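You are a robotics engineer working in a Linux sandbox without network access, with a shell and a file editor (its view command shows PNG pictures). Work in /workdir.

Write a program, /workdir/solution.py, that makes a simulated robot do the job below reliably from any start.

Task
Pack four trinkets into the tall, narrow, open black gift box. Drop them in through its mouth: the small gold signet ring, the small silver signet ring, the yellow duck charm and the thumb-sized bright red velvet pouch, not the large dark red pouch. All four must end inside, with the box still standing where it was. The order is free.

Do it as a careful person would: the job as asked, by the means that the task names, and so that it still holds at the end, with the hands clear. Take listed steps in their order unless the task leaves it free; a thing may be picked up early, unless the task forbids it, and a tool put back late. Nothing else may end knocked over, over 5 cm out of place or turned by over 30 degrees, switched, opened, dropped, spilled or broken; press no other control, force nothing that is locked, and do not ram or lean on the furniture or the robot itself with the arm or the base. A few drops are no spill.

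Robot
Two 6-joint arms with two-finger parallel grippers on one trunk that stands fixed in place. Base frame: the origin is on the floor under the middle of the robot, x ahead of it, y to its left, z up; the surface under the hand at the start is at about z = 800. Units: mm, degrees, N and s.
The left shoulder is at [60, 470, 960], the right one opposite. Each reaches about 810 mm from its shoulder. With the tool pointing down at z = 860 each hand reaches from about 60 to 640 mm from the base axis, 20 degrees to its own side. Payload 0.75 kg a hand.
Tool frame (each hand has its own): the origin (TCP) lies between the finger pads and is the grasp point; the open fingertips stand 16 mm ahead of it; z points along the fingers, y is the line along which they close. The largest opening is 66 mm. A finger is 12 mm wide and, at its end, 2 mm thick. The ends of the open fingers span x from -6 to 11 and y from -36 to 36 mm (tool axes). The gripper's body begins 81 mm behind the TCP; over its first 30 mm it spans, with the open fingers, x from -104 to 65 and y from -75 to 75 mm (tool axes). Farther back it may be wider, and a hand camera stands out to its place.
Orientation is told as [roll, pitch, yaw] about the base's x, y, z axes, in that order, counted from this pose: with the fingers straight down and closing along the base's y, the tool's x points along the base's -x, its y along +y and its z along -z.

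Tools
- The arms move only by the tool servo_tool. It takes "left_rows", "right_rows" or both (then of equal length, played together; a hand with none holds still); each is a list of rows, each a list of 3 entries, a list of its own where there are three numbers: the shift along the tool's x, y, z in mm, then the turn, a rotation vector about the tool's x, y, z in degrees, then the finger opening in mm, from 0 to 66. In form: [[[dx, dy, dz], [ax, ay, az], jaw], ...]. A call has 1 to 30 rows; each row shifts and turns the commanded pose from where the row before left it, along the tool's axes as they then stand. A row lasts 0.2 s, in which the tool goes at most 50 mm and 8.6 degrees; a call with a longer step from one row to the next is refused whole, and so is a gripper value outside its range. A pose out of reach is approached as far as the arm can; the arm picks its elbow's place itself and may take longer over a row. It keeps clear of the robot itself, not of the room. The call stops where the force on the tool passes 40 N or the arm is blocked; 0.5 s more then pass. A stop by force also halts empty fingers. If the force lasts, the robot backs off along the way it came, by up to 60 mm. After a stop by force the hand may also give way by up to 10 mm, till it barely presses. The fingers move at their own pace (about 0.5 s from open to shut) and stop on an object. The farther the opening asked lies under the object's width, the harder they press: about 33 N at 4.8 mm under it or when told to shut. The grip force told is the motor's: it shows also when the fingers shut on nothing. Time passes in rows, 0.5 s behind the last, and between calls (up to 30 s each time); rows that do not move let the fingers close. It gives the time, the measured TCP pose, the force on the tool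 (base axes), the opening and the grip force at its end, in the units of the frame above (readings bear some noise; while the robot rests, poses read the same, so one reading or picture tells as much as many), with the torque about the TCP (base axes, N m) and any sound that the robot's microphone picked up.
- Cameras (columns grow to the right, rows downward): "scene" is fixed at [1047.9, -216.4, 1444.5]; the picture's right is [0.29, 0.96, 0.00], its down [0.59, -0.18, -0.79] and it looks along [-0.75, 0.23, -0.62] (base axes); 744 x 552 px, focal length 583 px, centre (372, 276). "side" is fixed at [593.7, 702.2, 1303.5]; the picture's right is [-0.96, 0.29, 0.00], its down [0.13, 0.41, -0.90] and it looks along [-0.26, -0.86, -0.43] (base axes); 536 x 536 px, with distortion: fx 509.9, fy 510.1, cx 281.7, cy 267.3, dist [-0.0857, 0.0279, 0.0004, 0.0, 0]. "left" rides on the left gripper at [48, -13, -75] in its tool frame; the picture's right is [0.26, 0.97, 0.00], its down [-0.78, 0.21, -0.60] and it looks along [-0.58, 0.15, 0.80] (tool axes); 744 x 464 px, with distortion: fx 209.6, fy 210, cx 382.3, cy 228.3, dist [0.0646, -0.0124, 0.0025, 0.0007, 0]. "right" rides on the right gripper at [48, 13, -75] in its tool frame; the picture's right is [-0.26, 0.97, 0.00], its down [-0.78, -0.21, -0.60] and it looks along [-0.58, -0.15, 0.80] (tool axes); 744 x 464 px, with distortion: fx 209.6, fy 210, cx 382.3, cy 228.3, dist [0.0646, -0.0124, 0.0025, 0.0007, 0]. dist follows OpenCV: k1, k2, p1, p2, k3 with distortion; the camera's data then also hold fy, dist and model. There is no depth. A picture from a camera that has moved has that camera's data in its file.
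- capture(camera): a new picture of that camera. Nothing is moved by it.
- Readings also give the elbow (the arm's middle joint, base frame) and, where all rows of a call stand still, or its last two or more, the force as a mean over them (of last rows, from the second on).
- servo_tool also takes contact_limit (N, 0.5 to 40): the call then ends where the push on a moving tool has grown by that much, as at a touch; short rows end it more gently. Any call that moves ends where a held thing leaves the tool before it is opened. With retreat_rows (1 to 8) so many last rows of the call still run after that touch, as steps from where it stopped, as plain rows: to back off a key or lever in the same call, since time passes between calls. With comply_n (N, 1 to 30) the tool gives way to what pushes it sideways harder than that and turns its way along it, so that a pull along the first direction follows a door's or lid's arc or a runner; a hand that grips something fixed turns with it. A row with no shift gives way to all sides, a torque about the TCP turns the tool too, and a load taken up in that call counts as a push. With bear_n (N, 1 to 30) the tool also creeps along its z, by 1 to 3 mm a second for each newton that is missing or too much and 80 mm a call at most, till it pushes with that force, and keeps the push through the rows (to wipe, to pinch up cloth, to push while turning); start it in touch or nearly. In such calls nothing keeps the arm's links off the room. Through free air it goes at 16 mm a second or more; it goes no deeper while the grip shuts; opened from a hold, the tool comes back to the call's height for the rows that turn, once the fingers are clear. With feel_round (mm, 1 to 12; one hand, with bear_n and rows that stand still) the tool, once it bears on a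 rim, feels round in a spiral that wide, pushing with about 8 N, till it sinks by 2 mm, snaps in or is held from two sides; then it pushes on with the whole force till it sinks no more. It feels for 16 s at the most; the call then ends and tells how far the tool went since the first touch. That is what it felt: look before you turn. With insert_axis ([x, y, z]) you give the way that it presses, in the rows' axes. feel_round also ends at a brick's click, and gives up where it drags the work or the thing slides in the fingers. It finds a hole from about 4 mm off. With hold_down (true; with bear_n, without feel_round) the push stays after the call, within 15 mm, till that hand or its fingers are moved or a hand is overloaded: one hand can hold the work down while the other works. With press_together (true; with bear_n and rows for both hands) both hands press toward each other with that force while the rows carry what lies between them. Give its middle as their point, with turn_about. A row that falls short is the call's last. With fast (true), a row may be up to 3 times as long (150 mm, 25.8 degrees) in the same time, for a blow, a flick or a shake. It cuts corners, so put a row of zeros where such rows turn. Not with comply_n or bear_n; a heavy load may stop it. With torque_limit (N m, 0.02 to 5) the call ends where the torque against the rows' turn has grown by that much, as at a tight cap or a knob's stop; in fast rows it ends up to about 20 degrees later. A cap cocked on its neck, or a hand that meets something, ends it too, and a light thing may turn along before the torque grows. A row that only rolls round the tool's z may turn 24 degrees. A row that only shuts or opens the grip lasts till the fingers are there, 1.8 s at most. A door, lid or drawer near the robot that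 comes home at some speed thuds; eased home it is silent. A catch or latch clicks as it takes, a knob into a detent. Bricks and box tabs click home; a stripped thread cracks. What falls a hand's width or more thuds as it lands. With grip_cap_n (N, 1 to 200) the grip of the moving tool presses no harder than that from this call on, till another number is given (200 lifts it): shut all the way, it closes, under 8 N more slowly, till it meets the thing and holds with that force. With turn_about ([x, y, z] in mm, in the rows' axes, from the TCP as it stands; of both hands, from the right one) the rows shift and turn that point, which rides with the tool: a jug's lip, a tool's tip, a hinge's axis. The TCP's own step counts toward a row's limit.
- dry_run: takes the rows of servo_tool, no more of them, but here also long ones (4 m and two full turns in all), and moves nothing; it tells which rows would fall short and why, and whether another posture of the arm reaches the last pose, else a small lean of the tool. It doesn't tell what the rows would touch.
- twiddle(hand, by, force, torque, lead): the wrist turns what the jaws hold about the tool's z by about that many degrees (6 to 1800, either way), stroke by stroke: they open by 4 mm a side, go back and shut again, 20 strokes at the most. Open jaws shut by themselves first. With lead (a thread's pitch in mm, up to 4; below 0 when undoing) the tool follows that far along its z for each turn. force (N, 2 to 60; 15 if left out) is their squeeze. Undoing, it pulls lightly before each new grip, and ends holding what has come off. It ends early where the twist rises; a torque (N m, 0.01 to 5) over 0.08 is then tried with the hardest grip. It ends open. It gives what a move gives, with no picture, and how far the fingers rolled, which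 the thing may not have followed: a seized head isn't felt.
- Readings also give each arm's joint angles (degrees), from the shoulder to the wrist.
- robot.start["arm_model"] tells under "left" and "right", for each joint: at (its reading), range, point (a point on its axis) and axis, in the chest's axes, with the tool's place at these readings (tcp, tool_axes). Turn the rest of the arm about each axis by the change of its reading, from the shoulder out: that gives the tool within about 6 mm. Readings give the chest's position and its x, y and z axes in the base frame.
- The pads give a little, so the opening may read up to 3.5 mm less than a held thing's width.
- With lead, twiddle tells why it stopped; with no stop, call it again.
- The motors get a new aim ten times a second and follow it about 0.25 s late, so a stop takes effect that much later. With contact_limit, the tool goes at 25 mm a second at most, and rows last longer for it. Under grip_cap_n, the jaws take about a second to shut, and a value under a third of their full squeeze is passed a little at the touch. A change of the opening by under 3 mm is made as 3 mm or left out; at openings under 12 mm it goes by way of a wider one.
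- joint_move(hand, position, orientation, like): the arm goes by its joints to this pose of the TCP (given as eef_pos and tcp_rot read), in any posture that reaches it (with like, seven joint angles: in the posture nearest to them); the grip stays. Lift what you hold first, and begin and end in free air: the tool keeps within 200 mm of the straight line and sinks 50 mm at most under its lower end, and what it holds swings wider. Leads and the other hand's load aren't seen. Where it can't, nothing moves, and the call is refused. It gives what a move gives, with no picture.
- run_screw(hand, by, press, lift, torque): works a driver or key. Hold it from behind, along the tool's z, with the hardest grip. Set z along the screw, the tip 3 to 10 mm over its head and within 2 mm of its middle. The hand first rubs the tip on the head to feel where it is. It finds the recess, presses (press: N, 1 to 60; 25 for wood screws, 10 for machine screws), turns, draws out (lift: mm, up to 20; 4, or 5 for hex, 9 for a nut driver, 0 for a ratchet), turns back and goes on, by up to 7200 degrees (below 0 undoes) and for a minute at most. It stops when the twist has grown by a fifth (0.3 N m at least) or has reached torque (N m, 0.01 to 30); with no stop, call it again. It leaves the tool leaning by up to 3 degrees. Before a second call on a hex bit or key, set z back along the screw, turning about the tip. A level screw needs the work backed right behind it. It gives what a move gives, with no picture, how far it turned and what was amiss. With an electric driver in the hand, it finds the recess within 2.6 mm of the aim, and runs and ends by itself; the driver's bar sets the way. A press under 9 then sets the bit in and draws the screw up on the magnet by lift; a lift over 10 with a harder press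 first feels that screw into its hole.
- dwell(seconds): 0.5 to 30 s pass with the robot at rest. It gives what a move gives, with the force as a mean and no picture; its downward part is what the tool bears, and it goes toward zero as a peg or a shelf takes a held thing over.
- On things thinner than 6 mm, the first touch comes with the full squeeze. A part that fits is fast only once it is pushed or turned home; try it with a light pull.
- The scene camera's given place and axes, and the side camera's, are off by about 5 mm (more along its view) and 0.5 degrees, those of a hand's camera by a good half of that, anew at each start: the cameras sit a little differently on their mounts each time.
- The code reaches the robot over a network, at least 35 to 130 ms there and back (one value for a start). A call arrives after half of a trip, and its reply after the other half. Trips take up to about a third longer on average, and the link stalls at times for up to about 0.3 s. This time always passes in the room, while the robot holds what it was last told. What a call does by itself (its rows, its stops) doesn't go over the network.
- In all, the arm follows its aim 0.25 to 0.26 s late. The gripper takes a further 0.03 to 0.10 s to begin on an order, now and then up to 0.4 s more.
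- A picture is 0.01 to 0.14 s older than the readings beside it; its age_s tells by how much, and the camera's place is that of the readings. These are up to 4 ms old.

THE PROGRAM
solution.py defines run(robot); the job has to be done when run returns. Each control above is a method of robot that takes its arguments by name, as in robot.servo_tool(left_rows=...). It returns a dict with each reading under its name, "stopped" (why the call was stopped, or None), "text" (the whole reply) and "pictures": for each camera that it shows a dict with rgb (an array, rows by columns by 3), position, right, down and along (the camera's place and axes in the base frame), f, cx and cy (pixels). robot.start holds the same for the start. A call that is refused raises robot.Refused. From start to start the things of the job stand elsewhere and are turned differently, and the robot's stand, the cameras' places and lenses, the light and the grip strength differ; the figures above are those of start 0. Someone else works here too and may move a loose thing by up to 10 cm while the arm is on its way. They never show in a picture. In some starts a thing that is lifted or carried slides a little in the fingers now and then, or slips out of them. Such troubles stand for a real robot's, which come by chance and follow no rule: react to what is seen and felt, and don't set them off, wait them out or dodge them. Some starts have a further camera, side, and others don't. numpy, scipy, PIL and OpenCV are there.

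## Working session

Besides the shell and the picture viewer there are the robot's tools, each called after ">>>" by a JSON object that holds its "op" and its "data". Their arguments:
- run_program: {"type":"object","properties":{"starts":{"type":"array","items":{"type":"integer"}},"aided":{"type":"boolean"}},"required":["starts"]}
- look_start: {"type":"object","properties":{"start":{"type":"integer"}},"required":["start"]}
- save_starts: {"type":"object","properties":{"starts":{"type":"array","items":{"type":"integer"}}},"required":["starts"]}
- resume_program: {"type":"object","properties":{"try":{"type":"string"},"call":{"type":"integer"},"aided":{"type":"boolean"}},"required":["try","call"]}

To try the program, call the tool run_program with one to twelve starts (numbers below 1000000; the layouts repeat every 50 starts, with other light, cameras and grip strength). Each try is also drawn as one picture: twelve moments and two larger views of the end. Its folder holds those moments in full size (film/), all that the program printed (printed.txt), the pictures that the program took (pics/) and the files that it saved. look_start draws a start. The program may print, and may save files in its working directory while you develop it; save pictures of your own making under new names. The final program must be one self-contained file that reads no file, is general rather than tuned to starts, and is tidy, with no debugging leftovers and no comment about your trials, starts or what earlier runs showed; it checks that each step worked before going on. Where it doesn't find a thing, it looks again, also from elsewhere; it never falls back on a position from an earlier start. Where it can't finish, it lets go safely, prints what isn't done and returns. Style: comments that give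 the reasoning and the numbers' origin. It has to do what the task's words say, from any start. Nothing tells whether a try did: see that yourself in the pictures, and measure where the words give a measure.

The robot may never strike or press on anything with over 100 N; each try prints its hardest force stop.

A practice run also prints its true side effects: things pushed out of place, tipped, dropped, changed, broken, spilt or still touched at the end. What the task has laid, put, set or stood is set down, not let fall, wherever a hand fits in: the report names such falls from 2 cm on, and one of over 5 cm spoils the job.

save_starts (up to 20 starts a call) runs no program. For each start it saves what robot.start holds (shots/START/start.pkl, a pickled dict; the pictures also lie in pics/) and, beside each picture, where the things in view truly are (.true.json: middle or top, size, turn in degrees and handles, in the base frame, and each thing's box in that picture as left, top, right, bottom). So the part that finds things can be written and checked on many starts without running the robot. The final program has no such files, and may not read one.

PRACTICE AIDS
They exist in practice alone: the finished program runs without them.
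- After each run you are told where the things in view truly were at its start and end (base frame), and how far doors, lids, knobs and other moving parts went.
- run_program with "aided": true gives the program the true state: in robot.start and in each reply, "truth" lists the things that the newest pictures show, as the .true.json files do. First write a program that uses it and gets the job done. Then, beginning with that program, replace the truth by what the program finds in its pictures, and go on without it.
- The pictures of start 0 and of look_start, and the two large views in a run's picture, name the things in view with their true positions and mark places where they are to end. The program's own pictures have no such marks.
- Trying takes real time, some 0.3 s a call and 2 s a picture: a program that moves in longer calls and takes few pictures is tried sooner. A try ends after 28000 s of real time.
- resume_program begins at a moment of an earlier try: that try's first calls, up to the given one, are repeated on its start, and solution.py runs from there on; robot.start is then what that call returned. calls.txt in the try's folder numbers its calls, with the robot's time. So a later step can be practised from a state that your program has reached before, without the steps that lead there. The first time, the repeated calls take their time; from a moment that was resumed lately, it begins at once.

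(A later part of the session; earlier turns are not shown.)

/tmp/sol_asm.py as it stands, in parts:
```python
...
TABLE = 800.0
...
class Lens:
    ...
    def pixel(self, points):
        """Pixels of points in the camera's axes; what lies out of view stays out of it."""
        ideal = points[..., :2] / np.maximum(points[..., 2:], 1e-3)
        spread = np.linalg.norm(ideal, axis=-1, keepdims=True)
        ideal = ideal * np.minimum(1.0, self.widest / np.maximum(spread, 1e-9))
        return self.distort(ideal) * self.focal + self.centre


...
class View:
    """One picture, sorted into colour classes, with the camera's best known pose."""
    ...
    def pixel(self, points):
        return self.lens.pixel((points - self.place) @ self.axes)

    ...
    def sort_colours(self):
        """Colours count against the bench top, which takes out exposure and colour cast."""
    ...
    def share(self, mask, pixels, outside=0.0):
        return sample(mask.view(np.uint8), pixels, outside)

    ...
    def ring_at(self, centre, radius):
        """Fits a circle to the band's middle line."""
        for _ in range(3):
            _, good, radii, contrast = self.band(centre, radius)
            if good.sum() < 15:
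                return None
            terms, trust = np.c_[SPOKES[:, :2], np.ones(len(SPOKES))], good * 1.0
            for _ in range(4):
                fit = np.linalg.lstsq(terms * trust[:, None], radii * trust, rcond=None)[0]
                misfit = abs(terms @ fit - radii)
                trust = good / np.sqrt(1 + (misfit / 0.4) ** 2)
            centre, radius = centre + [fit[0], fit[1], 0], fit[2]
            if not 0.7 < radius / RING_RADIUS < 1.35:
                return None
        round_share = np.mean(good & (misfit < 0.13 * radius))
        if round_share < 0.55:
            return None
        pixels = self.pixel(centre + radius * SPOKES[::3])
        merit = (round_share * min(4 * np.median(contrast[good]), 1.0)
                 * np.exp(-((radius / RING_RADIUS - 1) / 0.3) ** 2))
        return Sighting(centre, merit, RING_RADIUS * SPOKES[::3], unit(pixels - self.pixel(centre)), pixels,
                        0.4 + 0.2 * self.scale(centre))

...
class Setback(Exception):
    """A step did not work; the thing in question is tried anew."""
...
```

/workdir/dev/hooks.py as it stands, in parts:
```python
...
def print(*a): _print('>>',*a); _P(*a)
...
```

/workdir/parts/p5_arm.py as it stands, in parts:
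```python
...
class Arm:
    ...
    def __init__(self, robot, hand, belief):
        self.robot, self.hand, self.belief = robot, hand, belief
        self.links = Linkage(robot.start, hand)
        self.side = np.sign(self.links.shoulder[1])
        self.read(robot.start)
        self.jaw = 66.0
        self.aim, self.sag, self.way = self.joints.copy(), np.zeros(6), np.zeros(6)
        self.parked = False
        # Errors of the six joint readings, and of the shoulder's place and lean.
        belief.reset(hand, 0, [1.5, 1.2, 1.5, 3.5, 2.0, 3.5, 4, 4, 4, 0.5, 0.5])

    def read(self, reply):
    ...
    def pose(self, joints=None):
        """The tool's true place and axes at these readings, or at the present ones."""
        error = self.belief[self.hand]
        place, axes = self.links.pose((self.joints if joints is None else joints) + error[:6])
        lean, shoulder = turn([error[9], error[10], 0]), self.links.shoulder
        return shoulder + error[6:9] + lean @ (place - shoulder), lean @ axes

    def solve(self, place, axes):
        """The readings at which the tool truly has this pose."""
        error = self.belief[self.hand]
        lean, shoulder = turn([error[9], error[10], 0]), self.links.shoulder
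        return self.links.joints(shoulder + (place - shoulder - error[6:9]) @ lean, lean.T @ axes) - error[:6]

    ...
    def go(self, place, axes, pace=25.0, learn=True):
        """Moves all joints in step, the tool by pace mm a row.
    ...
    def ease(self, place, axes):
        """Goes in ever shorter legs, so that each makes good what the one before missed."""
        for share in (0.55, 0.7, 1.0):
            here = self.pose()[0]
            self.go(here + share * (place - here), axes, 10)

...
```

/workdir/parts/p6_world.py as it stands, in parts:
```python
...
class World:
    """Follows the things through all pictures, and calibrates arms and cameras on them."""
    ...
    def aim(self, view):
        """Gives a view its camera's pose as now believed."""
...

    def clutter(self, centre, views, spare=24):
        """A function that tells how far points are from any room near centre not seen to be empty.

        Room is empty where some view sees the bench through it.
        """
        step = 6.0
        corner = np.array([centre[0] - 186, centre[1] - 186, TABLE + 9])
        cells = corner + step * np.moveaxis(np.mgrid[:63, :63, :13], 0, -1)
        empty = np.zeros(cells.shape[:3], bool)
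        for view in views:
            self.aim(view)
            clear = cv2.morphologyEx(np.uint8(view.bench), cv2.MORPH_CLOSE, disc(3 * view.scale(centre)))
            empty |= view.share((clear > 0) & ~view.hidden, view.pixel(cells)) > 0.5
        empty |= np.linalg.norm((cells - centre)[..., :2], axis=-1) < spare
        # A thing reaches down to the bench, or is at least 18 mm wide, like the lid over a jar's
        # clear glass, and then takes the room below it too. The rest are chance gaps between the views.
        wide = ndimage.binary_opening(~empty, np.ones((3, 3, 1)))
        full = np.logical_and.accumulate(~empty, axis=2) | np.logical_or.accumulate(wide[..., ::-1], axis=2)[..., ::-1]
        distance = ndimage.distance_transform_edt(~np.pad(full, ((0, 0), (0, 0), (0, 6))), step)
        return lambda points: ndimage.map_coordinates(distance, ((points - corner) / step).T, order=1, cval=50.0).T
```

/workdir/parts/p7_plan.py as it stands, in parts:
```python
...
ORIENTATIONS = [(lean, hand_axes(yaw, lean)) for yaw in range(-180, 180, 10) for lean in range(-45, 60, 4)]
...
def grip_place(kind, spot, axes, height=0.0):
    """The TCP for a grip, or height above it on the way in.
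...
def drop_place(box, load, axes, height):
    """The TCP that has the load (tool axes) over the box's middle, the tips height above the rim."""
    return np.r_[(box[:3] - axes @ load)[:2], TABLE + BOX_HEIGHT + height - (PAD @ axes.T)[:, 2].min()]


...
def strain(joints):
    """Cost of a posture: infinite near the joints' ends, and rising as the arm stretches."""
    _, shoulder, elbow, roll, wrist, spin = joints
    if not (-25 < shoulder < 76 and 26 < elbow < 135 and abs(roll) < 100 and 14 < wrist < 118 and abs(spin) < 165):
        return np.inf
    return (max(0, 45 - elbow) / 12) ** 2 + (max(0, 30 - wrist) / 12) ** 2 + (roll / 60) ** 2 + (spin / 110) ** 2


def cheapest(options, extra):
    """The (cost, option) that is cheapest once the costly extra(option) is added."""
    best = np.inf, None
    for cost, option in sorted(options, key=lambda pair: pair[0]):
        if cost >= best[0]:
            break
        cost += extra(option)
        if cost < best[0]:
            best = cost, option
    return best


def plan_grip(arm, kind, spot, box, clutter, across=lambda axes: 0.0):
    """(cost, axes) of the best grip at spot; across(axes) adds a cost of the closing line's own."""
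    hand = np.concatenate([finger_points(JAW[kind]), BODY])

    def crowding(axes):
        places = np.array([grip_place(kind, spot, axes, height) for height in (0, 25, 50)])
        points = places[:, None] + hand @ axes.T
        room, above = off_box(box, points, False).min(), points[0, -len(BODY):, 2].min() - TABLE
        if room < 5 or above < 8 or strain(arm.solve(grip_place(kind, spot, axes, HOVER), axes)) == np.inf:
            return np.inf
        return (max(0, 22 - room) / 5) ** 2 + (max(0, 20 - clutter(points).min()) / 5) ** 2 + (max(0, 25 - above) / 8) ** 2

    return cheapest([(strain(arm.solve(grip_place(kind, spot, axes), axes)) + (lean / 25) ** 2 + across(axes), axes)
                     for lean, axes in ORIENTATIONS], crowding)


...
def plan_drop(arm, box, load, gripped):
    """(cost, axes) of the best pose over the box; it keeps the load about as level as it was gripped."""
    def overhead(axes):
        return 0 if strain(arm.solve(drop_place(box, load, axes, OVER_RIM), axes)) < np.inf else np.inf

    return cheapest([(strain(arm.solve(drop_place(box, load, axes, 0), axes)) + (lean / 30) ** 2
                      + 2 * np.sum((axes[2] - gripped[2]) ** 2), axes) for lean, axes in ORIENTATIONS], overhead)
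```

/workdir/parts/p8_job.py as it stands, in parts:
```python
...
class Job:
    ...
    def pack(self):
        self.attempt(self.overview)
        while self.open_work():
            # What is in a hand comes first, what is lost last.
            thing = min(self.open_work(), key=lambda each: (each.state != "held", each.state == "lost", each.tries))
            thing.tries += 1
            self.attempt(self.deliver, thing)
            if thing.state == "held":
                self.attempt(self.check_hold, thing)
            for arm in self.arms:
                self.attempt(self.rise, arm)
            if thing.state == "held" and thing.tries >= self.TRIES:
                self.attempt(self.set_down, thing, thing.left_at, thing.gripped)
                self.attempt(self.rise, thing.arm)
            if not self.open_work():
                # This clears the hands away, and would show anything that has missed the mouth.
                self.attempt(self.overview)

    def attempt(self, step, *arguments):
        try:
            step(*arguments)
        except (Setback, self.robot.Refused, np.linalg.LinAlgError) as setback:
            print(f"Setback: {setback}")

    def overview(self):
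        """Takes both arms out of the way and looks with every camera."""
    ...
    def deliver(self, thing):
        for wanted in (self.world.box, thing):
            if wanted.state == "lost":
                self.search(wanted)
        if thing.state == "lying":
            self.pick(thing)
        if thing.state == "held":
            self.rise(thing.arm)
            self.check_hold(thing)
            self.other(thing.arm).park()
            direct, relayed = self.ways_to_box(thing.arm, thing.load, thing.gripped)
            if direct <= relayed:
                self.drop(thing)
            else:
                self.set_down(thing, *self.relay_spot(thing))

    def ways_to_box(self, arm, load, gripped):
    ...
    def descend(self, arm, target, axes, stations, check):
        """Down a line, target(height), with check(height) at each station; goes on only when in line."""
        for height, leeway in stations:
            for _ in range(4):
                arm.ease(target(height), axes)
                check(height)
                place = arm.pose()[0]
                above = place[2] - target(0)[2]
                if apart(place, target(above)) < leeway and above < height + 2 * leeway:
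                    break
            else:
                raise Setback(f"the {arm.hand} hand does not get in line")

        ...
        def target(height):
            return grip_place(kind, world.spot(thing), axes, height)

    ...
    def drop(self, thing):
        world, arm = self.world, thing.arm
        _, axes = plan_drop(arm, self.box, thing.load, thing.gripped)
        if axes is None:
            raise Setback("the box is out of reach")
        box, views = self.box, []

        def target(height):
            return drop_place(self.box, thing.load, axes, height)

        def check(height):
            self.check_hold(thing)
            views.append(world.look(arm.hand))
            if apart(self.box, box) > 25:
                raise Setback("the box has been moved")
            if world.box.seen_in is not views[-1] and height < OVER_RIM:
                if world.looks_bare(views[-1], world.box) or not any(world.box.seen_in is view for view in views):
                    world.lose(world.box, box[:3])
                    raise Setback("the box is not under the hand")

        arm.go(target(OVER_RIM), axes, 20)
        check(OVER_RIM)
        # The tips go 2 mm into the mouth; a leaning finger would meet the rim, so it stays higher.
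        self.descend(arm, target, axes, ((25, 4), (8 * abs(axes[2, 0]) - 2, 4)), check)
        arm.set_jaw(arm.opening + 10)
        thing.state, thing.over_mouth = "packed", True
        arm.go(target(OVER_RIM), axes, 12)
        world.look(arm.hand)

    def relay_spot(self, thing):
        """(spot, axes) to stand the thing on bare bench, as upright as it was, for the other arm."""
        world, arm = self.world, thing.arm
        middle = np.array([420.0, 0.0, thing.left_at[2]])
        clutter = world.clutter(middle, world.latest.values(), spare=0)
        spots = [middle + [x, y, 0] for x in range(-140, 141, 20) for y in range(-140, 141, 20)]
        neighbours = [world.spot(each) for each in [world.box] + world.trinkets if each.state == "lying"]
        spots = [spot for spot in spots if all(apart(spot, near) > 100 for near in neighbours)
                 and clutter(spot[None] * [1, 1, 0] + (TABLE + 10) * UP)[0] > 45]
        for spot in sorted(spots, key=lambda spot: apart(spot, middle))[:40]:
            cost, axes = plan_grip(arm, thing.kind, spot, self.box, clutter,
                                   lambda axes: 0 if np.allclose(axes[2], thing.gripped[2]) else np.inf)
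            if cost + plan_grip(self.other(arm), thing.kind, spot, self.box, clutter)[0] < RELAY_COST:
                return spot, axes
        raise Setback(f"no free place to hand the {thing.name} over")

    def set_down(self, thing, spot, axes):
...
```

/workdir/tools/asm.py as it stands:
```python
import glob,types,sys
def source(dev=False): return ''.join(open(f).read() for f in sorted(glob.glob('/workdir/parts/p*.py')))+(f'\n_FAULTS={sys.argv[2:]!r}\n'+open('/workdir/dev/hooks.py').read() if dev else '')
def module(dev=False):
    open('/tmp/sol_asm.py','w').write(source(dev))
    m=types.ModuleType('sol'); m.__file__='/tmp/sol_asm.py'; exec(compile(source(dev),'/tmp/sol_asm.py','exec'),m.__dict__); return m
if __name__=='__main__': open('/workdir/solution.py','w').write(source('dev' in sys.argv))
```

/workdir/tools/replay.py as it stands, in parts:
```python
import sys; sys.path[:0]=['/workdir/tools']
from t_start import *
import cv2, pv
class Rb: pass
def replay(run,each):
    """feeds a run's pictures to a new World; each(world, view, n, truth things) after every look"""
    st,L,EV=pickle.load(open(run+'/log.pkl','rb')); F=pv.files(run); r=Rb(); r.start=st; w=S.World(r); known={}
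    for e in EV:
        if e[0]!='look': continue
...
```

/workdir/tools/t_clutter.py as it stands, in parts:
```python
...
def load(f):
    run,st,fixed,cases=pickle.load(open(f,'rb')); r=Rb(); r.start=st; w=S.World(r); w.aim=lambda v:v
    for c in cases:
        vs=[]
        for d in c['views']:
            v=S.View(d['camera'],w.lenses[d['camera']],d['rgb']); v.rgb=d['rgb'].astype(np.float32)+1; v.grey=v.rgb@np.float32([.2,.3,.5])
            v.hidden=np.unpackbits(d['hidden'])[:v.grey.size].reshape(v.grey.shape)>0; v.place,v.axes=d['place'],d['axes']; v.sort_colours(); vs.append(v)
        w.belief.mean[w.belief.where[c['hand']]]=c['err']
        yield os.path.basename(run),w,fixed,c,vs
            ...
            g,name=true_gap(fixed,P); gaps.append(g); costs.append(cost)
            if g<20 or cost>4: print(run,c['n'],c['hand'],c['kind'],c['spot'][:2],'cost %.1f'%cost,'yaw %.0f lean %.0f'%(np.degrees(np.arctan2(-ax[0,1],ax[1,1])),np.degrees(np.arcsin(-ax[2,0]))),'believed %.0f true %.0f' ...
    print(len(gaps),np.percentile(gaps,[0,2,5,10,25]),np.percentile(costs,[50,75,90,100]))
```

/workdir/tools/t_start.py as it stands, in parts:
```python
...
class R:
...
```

View /workdir/view/a.jpg

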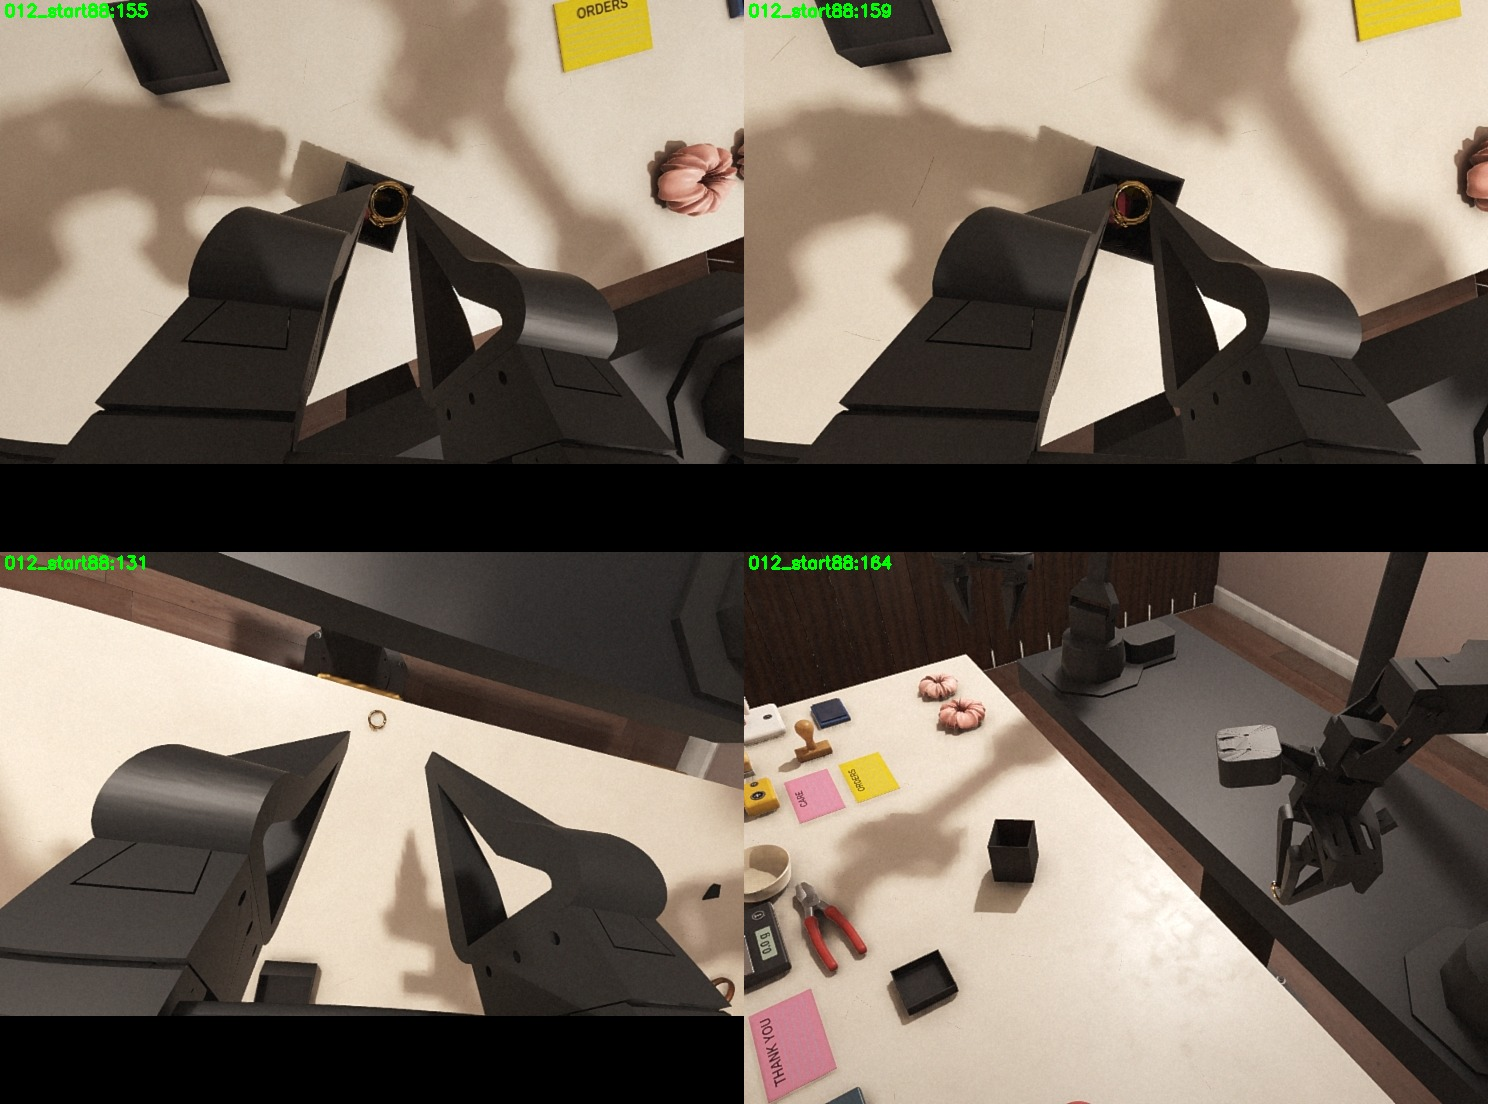

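```bash
cd /workdir; export OMP_NUM_THREADS=1 OPENBLAS_NUM_THREADS=1; time timeout 500 python3 tools/mk_clutter.py 012 2>&1 | tail -3; python3 tools/t_clut3.py 012_start88:131; python3 - <<'E'
import glob,re,collections
import numpy as np
# retries at stations: consecutive looks with 3 go's between whose targets have the same height
first=collections.Counter(); 
for f in sorted(glob.glob('/workdir/runs/0[01][0-9]_*/trace.txt')):
    if int(f.split('/')[3][:3])<9: continue
    last=None; run=0; z=None
    for l in open(f):
        if l.startswith(' go'): z=np.array(re.findall(r'-?\d+\.?\d*',l.split(' to ')[1].split(']')[0]),float)
        if l.startswith(' look') and z is not None and z[2]<940:
            if last is not None and np.linalg.norm(z-last)<3: run+=1
            else:
                if last is not None: first[run]+=1
                run=0
            last=z; z=None
print(sorted(first.items()))
E
grep -h -A1 "plan_drop" runs/0{09,10,11,12}*/trace.txt | grep -B1 "^ go" | grep plan_drop | awk '{print $8}' | sort -n | uniq -c | tr '\n' ' '
```

```text
012_start88:131 [269.2  92.2 802.9] [438.8 -70.8 800.1  54.5]
[(0, 1016), (1, 18), (2, 2), (3, 3), (8, 1)]
      9 -33       1 -5      23 -1       5       27 3      36 7      34 11      56 15      33 19      18 23      19 27      24 31      15 35       5 39       6 43       3 47       3 51       4 55 
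real	1m28.703s
user	2m35.331s
sys	0m7.342s
```

View /workdir/view/a.jpg

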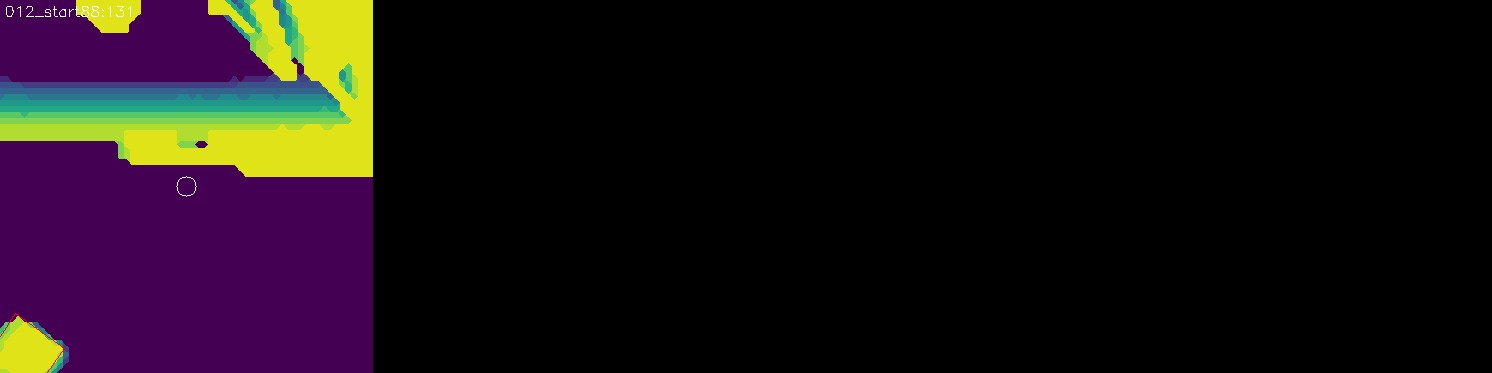

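```bash
cd /workdir; python3 - <<'E'
import sys; sys.path.insert(0,'tools'); from ed import sub
sub('parts/p6_world.py',
("""    def clutter(self, centre, views, spare=24):
""","""    def front_edge(self):
        \"\"\"The x at which the bench's lit top ends, going from its middle toward the robot.\"\"\"
        view, xs = self.latest[self.fixed[0]], np.arange(450.0, 0.0, -5.0)
        grid = np.stack(np.meshgrid(xs, np.arange(-200.0, 201.0, 10.0), TABLE, indexing="ij"), -1)[:, :, 0]
        return xs[np.argmin(view.share(view.bench & (view.grey > 0.45), view.pixel(grid)).mean(1) > 0.25)]

    def clutter(self, centre, views):
"""),
("""        empty |= np.linalg.norm((cells - centre)[..., :2], axis=-1) < spare
""","""        # The thing itself is no obstacle, nor is the air at the front edge, which has the floor behind it.
        empty |= np.linalg.norm((cells - centre)[..., :2], axis=-1) < 24
        empty |= cells[..., 0] < self.front_edge() + 60
"""))
sub('parts/p5_arm.py',
("""        self.parked = False
        # Errors""","""        self.parked = False
        # Orientations in which this hand has got stuck with the trinket at hand.
        self.shunned = []
        # Errors"""))
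sub('parts/p7_plan.py',
("""def cheapest(options, extra):""","""def effort(arm, place, axes):
    \"\"\"Cost of a pose: its posture's, and more within about 25 degrees of each shunned orientation.\"\"\"
    return strain(arm.solve(place, axes)) + sum(2 * np.exp((np.sum(axes * was) - 3) / 0.2) for was in arm.shunned)


def cheapest(options, extra):"""),
("""    return cheapest([(strain(arm.solve(grip_place(kind, spot, axes), axes)) + (lean / 25) ** 2 + across(axes), axes)""",
"""    return cheapest([(effort(arm, grip_place(kind, spot, axes), axes) + (lean / 25) ** 2 + across(axes), axes)"""),
("""    return cheapest([(strain(arm.solve(drop_place(box, load, axes, 0), axes)) + (lean / 30) ** 2
                      + 2 * np.sum((axes[2] - gripped[2]) ** 2), axes) for lean, axes in ORIENTATIONS], overhead)""",
"""    # A lean toward the camera would put the box behind the fingers and their load.
    return cheapest([(effort(arm, drop_place(box, load, axes, 0), axes) + (lean / 30) ** 2
                      + 2 * np.sum((axes[2] - gripped[2]) ** 2), axes)
                     for lean, axes in ORIENTATIONS if lean > 0], overhead)"""))
sub('parts/p8_job.py',
("""            self.attempt(self.deliver, thing)
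""","""            # One failure may be chance; after the second, the hand comes at it in another way.
            if not self.attempt(self.deliver, thing) and thing.tries > 1:
                for arm in self.arms:
                    arm.shunned += [] if arm.parked else [arm.pose()[1]]
"""),
("""        try:
            step(*arguments)
        except (Setback, self.robot.Refused, np.linalg.LinAlgError) as setback:
            print(f"Setback: {setback}")
""","""        \"\"\"Runs a step and tells whether it worked.\"\"\"
        try:
            step(*arguments)
        except (Setback, self.robot.Refused, np.linalg.LinAlgError) as setback:
            print(f"Setback: {setback}")
            return False
        return True
"""),
("""            for _ in range(4):
                arm.ease(target(height), axes)
""","""            for again in range(4):
                if again:
                    # Small corrections make the joints stick and jump; a run-up moves them smoothly.
                    arm.go(target(height + 30), axes, 10)
                arm.ease(target(height), axes)
"""),
("""        thing.state, thing.over_mouth = "packed", True
""","""        thing.state, thing.over_mouth, arm.shunned = "packed", True, []
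"""),
("""        clutter = world.clutter(middle, world.latest.values(), spare=0)
        spots = [middle + [x, y, 0] for x in range(-140, 141, 20) for y in range(-140, 141, 20)]
""","""        clutter, edge = world.clutter(middle, world.latest.values()), world.front_edge()
        spots = [middle + [x, y, 0] for x in range(-140, 141, 20) for y in range(-140, 141, 20)
                 if middle[0] + x > edge + 70]
"""))
sub('tools/t_clutter.py',("        w.belief.mean[w.belief.where[c['hand']]]","        w.latest={v.camera:v for v in vs}; w.belief.mean[w.belief.where[c['hand']]]"),
("if g<20 or cost>4:","if g<14 or cost>4 or ax[2,0]>.1:"))
E
cat > tools/t_edge.py <<'E'
import sys; sys.path[:0]=['/workdir/tools']
from t_start import *
out=[]
for s in range(40):
    r=R(s); w=S.World(r); p=r.start['pictures']['scene']; v=S.View('scene',w.lenses['scene'],p['rgb']); w.aim(v).sort_colours(); w.latest['scene']=v
    lid=[t['centre'][0] for f in glob.glob(f'/workdir/shots/{s}/pics/*.true.json') for t in json.load(open(f))['things'] if t['name']=='tall gift box lid']
    out.append((int(w.front_edge()),int(w.front_edge()-lid[0]+385)))
print(out, w.fixed)
E
python3 tools/t_edge.py; python3 tools/t_clutter.py
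```

```text
009_start54 24 left ring [493.7 -44.8] cost 9.3 yaw -80 lean 35 believed 7 true 70 tall gift box lid
009_start61 124 right pouch [645.8 -59. ] cost 3.8 yaw 30 lean 43 believed 19 true 13 pliers
009_start61 188 right pouch [646.1 -59. ] cost 3.8 yaw 30 lean 43 believed 19 true 13 pliers
010_start61 123 right pouch [645.7 -59.4] cost 3.8 yaw 30 lean 43 believed 19 true 13 pliers
010_start63 46 left ring [377.4  29.1] cost 0.7 yaw -140 lean -9 believed 21 true 182 tall gift box lid
010_start63 137 right pouch [ 682.7 -199.2] cost 2.0 yaw 20 lean 35 believed 40 true 9 pliers
010_start64 62 right duck [548.   81.6 808.6] NONE
010_start65 82 left duck [586.3 105.9] cost 2.6 yaw -60 lean 23 believed 15 true 13 red jar lid
010_start66 86 left duck [559.9  14.6] cost 2.4 yaw -60 lean 35 believed 21 true 13 tall gift box lid
010_start68 123 right pouch [497.9  24.4] cost 12.5 yaw -80 lean -41 believed 7 true 11 tall gift box lid
011_start76 121 right pouch [645.4 -82.8] cost 3.2 yaw 30 lean 39 believed 16 true 10 pliers
012_start84 88 right pouch [516.8 -18.7] cost 10.6 yaw 40 lean 19 believed 5 true 7 tall gift box lid
012_start88 96 left pouch [526.   19.1] cost 5.0 yaw -90 lean 43 believed 15 true 28 tall gift box lid
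194 [ 6.9 12.3 15.  18.9 38.1] [ 0.2  0.9  2.  12.5]Traceback (most recent call last):
  File "/workdir/tools/t_edge.py", line 7, in <module>
    out.append((int(w.front_edge()),int(w.front_edge()-lid[0]+385)))
                                                       ~~~^^^
IndexError: list index out of range
```

```bash
cd /workdir; sed -i 's/int(w.front_edge()-lid\[0\]+385)/int(w.front_edge()-lid[0]+385) if lid else None/' tools/t_edge.py; python3 tools/t_edge.py; python3 tools/asm.py dev relay; python3 -c "import solution"
```

```text
[(295, None), (235, -10), (220, -25), (175, -20), (235, -10), (230, None), (220, -25), (190, -5), (275, None), (230, -15), (170, -25), (225, -20), (180, -15), (225, None), (240, -5), (235, -10), (210, 15), (225, None), (175, -20), (235, -10), (200, 5), (230, None), (185, -10), (190, -5), (235, -10), (235, -10), (240, -5), (180, -15), (230, -15), (280, None), (245, 0), (235, -10), (235, -10), (235, -10), (190, -5), (190, -5), (195, 0), (220, -25), (220, -25), (190, -5)] ['scene', 'side']
```

>>> {"op": "run_program", "data": {"starts": [88,100,114,129], "aided": true}}

```text
start 88: the program ran to its end; ended at 585 s after 337 calls; force stops 0; side effects: none; picture: runs/013_start88/film.png
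truly, at the start (base frame, mm): signet ring middle [285.0, 157.0, 803.0], turned -19.0 degrees; tall gift box middle [438.0, -73.0, 838.0], turned 55.0 degrees; signet ring middle [370.0, -194.0, 803.0], turned -94.0 degrees; duck charm middle [636.0, 168.0, 817.0], turned 65.0 degrees; velvet bead pouch middle [525.0, 16.0, 818.0], turned -49.0 degrees; red jar lid middle [565.0, 340.0, 867.0], turned -90.0 degrees; wide shallow drawer middle [443.0, 61.0, 698.0], slid to 0.0 (shut 0.0, open 360.0)
truly, at the end (base frame, mm): tall gift box middle [438.0, -73.0, 838.0], turned 55.0 degrees; big satin scrunchie middle [350.0, -500.0, 815.0], turned -90.0 degrees; red jar lid middle [565.0, 340.0, 867.0], turned -90.0 degrees; blue jar lid middle [565.0, 415.0, 867.0], turned -90.0 degrees; red bead jar middle [565.0, 340.0, 835.0], turned -90.0 degrees; white jar lid middle [565.0, 490.0, 867.0], turned -90.0 degrees; blue bead jar middle [565.0, 415.0, 835.0], turned -90.0 degrees; index card middle [565.0, -420.0, 801.0], turned -90.0 degrees; white bead jar middle [565.0, 490.0, 835.0], turned -90.0 degrees; small satin scrunchie middle [350.0, -630.0, 814.0], turned -90.0 degrees; spray bottle trigger middle [753.0, 335.0, 1025.0], turned to -0.0 degrees (shut 0.0, open 20.0); wing earring card middle [399.0, 654.0, 801.0], turned -90.0 degrees; index card middle [660.0, -420.0, 801.0], turned -90.0 degrees; bangle middle [570.0, 580.0, 803.0], turned -90.0 degrees; rubber stamp middle [630.0, -540.0, 839.0], turned 0.0 degrees; resin pendant middle [680.0, 340.0, 803.0], turned 0.0 degrees
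truly, parts that move: wide shallow drawer slides from 0 (shut) to 360 (open) mm: 0 at the start, 0 to 0 on the way, 0 at the end; spray bottle trigger turns from 0 (shut) to 20 (open) degrees: -0 at the start, -0 to -0 on the way, -0 at the end; embosser lever turns from 0 (shut) to 45 (open) degrees: -0 at the start, -0 to -0 on the way, -0 at the end; tare key slides from 0 (shut) to 2 (open) mm: -0 at the start, -0 to -0 on the way, -0 at the end
All four trinkets are in the box.

start 100: the program ran to its end; ended at 508 s after 306 calls; force stops 0; side effects: none; picture: runs/013_start100/film.png
truly, at the start (base frame, mm): signet ring middle [417.0, 185.0, 803.0], turned 95.0 degrees; tall gift box middle [405.0, 30.0, 838.0], turned -58.0 degrees; signet ring middle [465.0, -209.0, 803.0], turned 43.0 degrees; duck charm middle [613.0, 49.0, 817.0], turned -46.0 degrees; velvet bead pouch middle [661.0, -159.0, 818.0], turned -69.0 degrees; red jar lid middle [615.0, 290.0, 867.0], turned -90.0 degrees; red bead jar middle [615.0, 290.0, 835.0], turned -90.0 degrees; blue jar lid middle [615.0, 365.0, 867.0], turned -90.0 degrees; wide shallow drawer middle [493.0, 11.0, 698.0], slid to 0.0 (shut 0.0, open 360.0); blue bead jar middle [615.0, 365.0, 835.0], turned -90.0 degrees
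truly, at the end (base frame, mm): tall gift box middle [405.0, 30.0, 838.0], turned -58.0 degrees; duck charm middle [385.0, 33.0, 821.0], turned -130.0 degrees; big satin scrunchie middle [400.0, -550.0, 815.0], turned -90.0 degrees; blue jar lid middle [615.0, 365.0, 867.0], turned -90.0 degrees; red jar lid middle [615.0, 290.0, 867.0], turned -90.0 degrees; white jar lid middle [615.0, 440.0, 867.0], turned -90.0 degrees; blue bead jar middle [615.0, 365.0, 835.0], turned -90.0 degrees; red bead jar middle [615.0, 290.0, 835.0], turned -90.0 degrees; white bead jar middle [615.0, 440.0, 835.0], turned -90.0 degrees; wing earring card middle [449.0, 604.0, 801.0], turned -90.0 degrees; index card middle [615.0, -470.0, 801.0], turned -90.0 degrees; bangle middle [620.0, 530.0, 803.0], turned -90.0 degrees; small satin scrunchie middle [400.0, -680.0, 814.0], turned -90.0 degrees
truly, parts that move: wide shallow drawer slides from 0 (shut) to 360 (open) mm: 0 at the start, 0 to 0 on the way, 0 at the end; tare key slides from 0 (shut) to 2 (open) mm: -0 at the start, -0 to -0 on the way, -0 at the end; embosser lever turns from 0 (shut) to 45 (open) degrees: -0 at the start, -0 to -0 on the way, -0 at the end; spray bottle trigger turns from 0 (shut) to 20 (open) degrees: -0 at the start, -0 to -0 on the way, -0 at the end; counter plus key slides from 0 (shut) to 2 (open) mm: -0 at the start, -0 to -0 on the way, -0 at the end
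Setback: no free place to hand the first ring over
Setback: the pouch is gone from its place
All four trinkets are in the box.

start 114: the program ran to its end; ended at 297 s after 186 calls; force stops 0; side effects: none; picture: runs/013_start114/film.png
truly, at the start (base frame, mm): signet ring middle [425.0, -36.0, 803.0], turned 6.0 degrees; tall gift box middle [494.0, -160.0, 838.0], turned -29.0 degrees; signet ring middle [370.0, -41.0, 803.0], turned -93.0 degrees; duck charm middle [545.0, 77.0, 817.0], turned -27.0 degrees; velvet bead pouch middle [540.0, -284.0, 818.0], turned 99.0 degrees; red jar lid middle [565.0, 240.0, 867.0], turned -90.0 degrees; wide shallow drawer middle [443.0, -39.0, 698.0], slid to 0.0 (shut 0.0, open 360.0); red bead jar middle [565.0, 240.0, 835.0], turned -90.0 degrees; tall gift box lid middle [630.0, -50.0, 808.0], turned -90.0 degrees; blue jar lid middle [565.0, 315.0, 867.0], turned -90.0 degrees
truly, at the end (base frame, mm): tall gift box middle [494.0, -160.0, 838.0], turned -29.0 degrees; signet ring middle [476.0, -164.0, 814.0], turned -133.0 degrees; duck charm middle [497.0, -151.0, 812.0], turned -60.0 degrees; velvet bead pouch middle [505.0, -161.0, 833.0], turned 117.0 degrees; blue jar lid middle [565.0, 315.0, 867.0], turned -90.0 degrees; white jar lid middle [565.0, 390.0, 867.0], turned -90.0 degrees; red jar lid middle [565.0, 240.0, 867.0], turned -90.0 degrees; blue bead jar middle [565.0, 315.0, 835.0], turned -90.0 degrees; white bead jar middle [565.0, 390.0, 835.0], turned -90.0 degrees; red bead jar middle [565.0, 240.0, 835.0], turned -90.0 degrees; wing earring card middle [399.0, 554.0, 801.0], turned -90.0 degrees; big satin scrunchie middle [350.0, -600.0, 815.0], turned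 -90.0 degrees; bangle middle [570.0, 480.0, 803.0], turned -90.0 degrees; index card middle [565.0, -520.0, 801.0], turned -90.0 degrees; bangle middle [570.0, 565.0, 803.0], turned -90.0 degrees; spray bottle trigger middle [753.0, 235.0, 1025.0], turned to -0.0 degrees (shut 0.0, open 20.0)
truly, parts that move: wide shallow drawer slides from 0 (shut) to 360 (open) mm: 0 at the start, 0 to 0 on the way, 0 at the end; spray bottle trigger turns from 0 (shut) to 20 (open) degrees: -0 at the start, -0 to -0 on the way, -0 at the end; embosser lever turns from 0 (shut) to 45 (open) degrees: -0 at the start, -0 to -0 on the way, -0 at the end; tare key slides from 0 (shut) to 2 (open) mm: -0 at the start, -0 to -0 on the way, -0 at the end; counter plus key slides from 0 (shut) to 2 (open) mm: -0 at the start, -0 to -0 on the way, -0 at the end
   !! 31 servo_tool stopped in row 6 (right hand): the held thing left the tool; the commanded pose is now the measured one ['stopped in row 6 (right hand): the held thing left the tool; the commanded pose is now the measured one']
Setback: the right arm stopped short: stopped in row 6 (right hand): the held thing left the tool; the commanded pose is now the measured one
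Setback: the first ring slipped out of the fingers
All four trinkets are in the box.

start 129: the program ran to its end; ended at 445 s after 261 calls; force stops 0; side effects: none; picture: runs/013_start129/film.png
truly, at the start (base frame, mm): signet ring middle [551.0, 234.0, 803.0], turned 76.0 degrees; tall gift box middle [489.0, -74.0, 838.0], turned -113.0 degrees; signet ring middle [366.0, -116.0, 803.0], turned -147.0 degrees; duck charm middle [565.0, 72.0, 817.0], turned 34.0 degrees; velvet bead pouch middle [581.0, -166.0, 818.0], turned -90.0 degrees; red jar lid middle [615.0, 290.0, 867.0], turned -90.0 degrees; red bead jar middle [615.0, 290.0, 835.0], turned -90.0 degrees; blue jar lid middle [615.0, 365.0, 867.0], turned -90.0 degrees; wide shallow drawer middle [493.0, 11.0, 698.0], slid to 0.0 (shut 0.0, open 360.0); blue bead jar middle [615.0, 365.0, 835.0], turned -90.0 degrees
truly, at the end (base frame, mm): tall gift box middle [488.0, -74.0, 838.0], turned -114.0 degrees; duck charm middle [467.0, -76.0, 816.0], turned 150.0 degrees; velvet bead pouch middle [501.0, -70.0, 818.0], turned -82.0 degrees; big satin scrunchie middle [400.0, -550.0, 815.0], turned -90.0 degrees; red jar lid middle [615.0, 290.0, 867.0], turned -90.0 degrees; blue jar lid middle [615.0, 365.0, 867.0], turned -90.0 degrees; white jar lid middle [615.0, 440.0, 867.0], turned -90.0 degrees; red bead jar middle [615.0, 290.0, 835.0], turned -90.0 degrees; blue bead jar middle [615.0, 365.0, 835.0], turned -90.0 degrees; white bead jar middle [615.0, 440.0, 835.0], turned -90.0 degrees; wing earring card middle [449.0, 604.0, 801.0], turned -90.0 degrees; index card middle [615.0, -470.0, 801.0], turned -90.0 degrees; small satin scrunchie middle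 [400.0, -680.0, 814.0], turned -90.0 degrees
truly, parts that move: wide shallow drawer slides from 0 (shut) to 360 (open) mm: 0 at the start, 0 to 0 on the way, 0 at the end; spray bottle trigger turns from 0 (shut) to 20 (open) degrees: -0 at the start, -0 to -0 on the way, -0 at the end; tare key slides from 0 (shut) to 2 (open) mm: -0 at the start, -0 to -0 on the way, -0 at the end; embosser lever turns from 0 (shut) to 45 (open) degrees: -0 at the start, -0 to -0 on the way, -0 at the end; counter plus key slides from 0 (shut) to 2 (open) mm: -0 at the start, -0 to -0 on the way, -0 at the end
Setback: no free place to hand the second ring over
Setback: no free place to hand the pouch over
All four trinkets are in the box.
```

```bash
cd /workdir; python3 tools/t_end.py 013 | cut -c1-330; grep -h " jaw " runs/013_start88/trace.txt | tr -s ' ' | cut -c1-80 | head -20; for r in 100 129; do grep -B6 "no free" runs/013_start$r/trace.txt | tr -s ' ' | cut -c1-110; done; python3 tools/asm.py dev slip
```

```text
013_start100 cams 4 seen inside [2, 1, 1] open 21.2 21.4 14.5 21.4 14.7 23.1 25.2 Fmax 34 ['signet@82[402, -80, 815]', 'signet@87[402, -77, 803]', 'duck c@130[502, 2, 818]', 'velvet@144[582, -176, 810]', 'velvet@261[421, -80, 818]'] ['no free place to hand the first ring over', 'the pouch is gone from its place']
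013_start114 cams 4 seen inside [2, 1, 1] open 19.9 21.5 16.7 20.5 19.9 Fmax 32 [] ['the right arm stopped short: stopped in row 6 (right hand): the held thing left the tool; the commanded pose is now the measured one', 'the first ring slipped out of the fingers']
013_start129 cams 4 seen inside [2, 1, 1] open 22.2 19.8 17.3 21.4 19.9 14.4 Fmax 35 ['signet@45[422, 45, 817]', 'signet@48[423, 44, 804]', 'duck c@131[400, 144, 817]'] ['no free place to hand the second ring over', 'no free place to hand the pouch over']
013_start88 cams 4 seen inside [2, 1, 1] open 21.3 21.0 17.5 17.5 21.0 20.6 15.0 21.0 Fmax 35 ['signet@44[379, 17, 817]', 'signet@46[379, 19, 805]', 'signet@89[322, -83, 816]', 'signet@94[324, -83, 803]', 'duck c@136[457, 96, 818]', 'velvet@181[358, 117, 818]'] []
 jaw 30 left 0.0 -> 21.3 12.6 at [285.1 155.6 817.5] t 48.1
 jaw 50 left 42.0 -> 42.3 0.6 at [379.2 18.7 816.7] t 85.3
 jaw 75 right 0.0 -> 21.0 16.0 at [ 372.9 -190.3 816.8] t 132.0
 jaw 95 right 42.0 -> 41.6 0.1 at [321.3 -75. 816.3] t 167.6
 jaw 119 left 0.0 -> 17.5 12.3 at [638.5 173.6 818.5] t 210.9
 jaw 139 left 42.0 -> 42.3 0.1 at [458. 97. 819.2] t 246.4
 jaw 161 left 0.0 -> 17.5 12.2 at [526.2 17. 826.1] t 284.2
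 jaw 181 left 50.0 -> 50.4 0.0 at [361.1 119.1 823.2] t 320.2
 jaw 206 right 0.0 -> 21.0 12.3 at [383.5 20.3 817.5] t 365.0
 jaw 218 right 31.0 -> 30.8 0.0 at [439.7 -68.7 886.3] t 385.0
 jaw 243 right 0.0 -> 20.6 16.1 at [328.3 -76.9 817.1] t 424.3
 jaw 255 right 30.6 -> 30.4 0.0 at [441.3 -68.8 887.3] t 444.5
 jaw 280 left 0.0 -> 15.0 13.0 at [461.6 94.5 818.1] t 488.8
 jaw 292 left 25.0 -> 24.8 0.1 at [437.2 -69.1 892.4] t 509.5
 jaw 317 right 0.0 -> 21.0 12.4 at [360. 119.7 825.6] t 554.6
 jaw 329 right 31.0 -> 31.1 0.0 at [439.1 -70.7 889.9] t 575.3
 plan_grip left ring cost inf 0.1s
 plan_grip right ring cost 0.0 yaw 60 lean -1 0.1s
 plan_grip left ring cost 0.0 yaw -40 lean -1 0.1s
 plan_grip right ring cost inf 0.1s
 plan_grip left ring cost inf 0.1s
 plan_grip right ring cost 0.7 yaw 40 lean 19 0.1s
>> Setback: no free place to hand the first ring over
 plan_grip right ring cost 0.0 yaw 70 lean -1 0.1s
 plan_grip left ring cost 16.0 yaw -20 lean 47 0.1s
 plan_grip right ring cost inf 0.1s
 plan_grip left ring cost 0.0 yaw -50 lean -1 0.1s
 plan_grip right ring cost inf 0.1s
 plan_grip left ring cost 0.0 yaw -40 lean -1 0.1s
>> Setback: no free place to hand the second ring over
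--
 plan_grip right pouch cost inf 0.1s
 plan_grip left pouch cost 0.1 yaw -40 lean 7 0.1s
 plan_grip right pouch cost inf 0.1s
 plan_grip left pouch cost 0.2 yaw -40 lean 11 0.1s
 plan_grip right pouch cost inf 0.1s
 plan_grip left pouch cost 0.4 yaw -40 lean 11 0.1s
>> Setback: no free place to hand the pouch over
```

```bash
cd /workdir; python3 - <<'E'
import sys; sys.path.insert(0,'tools'); from ed import sub
sub('parts/p8_job.py',
("""            if direct <= relayed:
                self.drop(thing)
            else:
                self.set_down(thing, *self.relay_spot(thing))
""","""            halfway = self.relay_spot(thing) if relayed < direct else None
            if halfway:
                self.set_down(thing, *halfway)
            else:
                self.drop(thing)
"""),
("""to stand the thing on bare bench, as upright as it was, for the other arm.""","""to stand the thing about upright on bare bench for the other arm; or None."""),
("lambda axes: 0 if np.allclose(axes[2], thing.gripped[2]) else np.inf)","lambda axes: 100 * np.sum((axes[2] - thing.gripped[2]) ** 2))"),
("""        raise Setback(f"no free place to hand the {thing.name} over")
""","""        return None
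"""))
E
python3 tools/asm.py dev slip; python3 -c "import solution"
```

```text
(no output)
```

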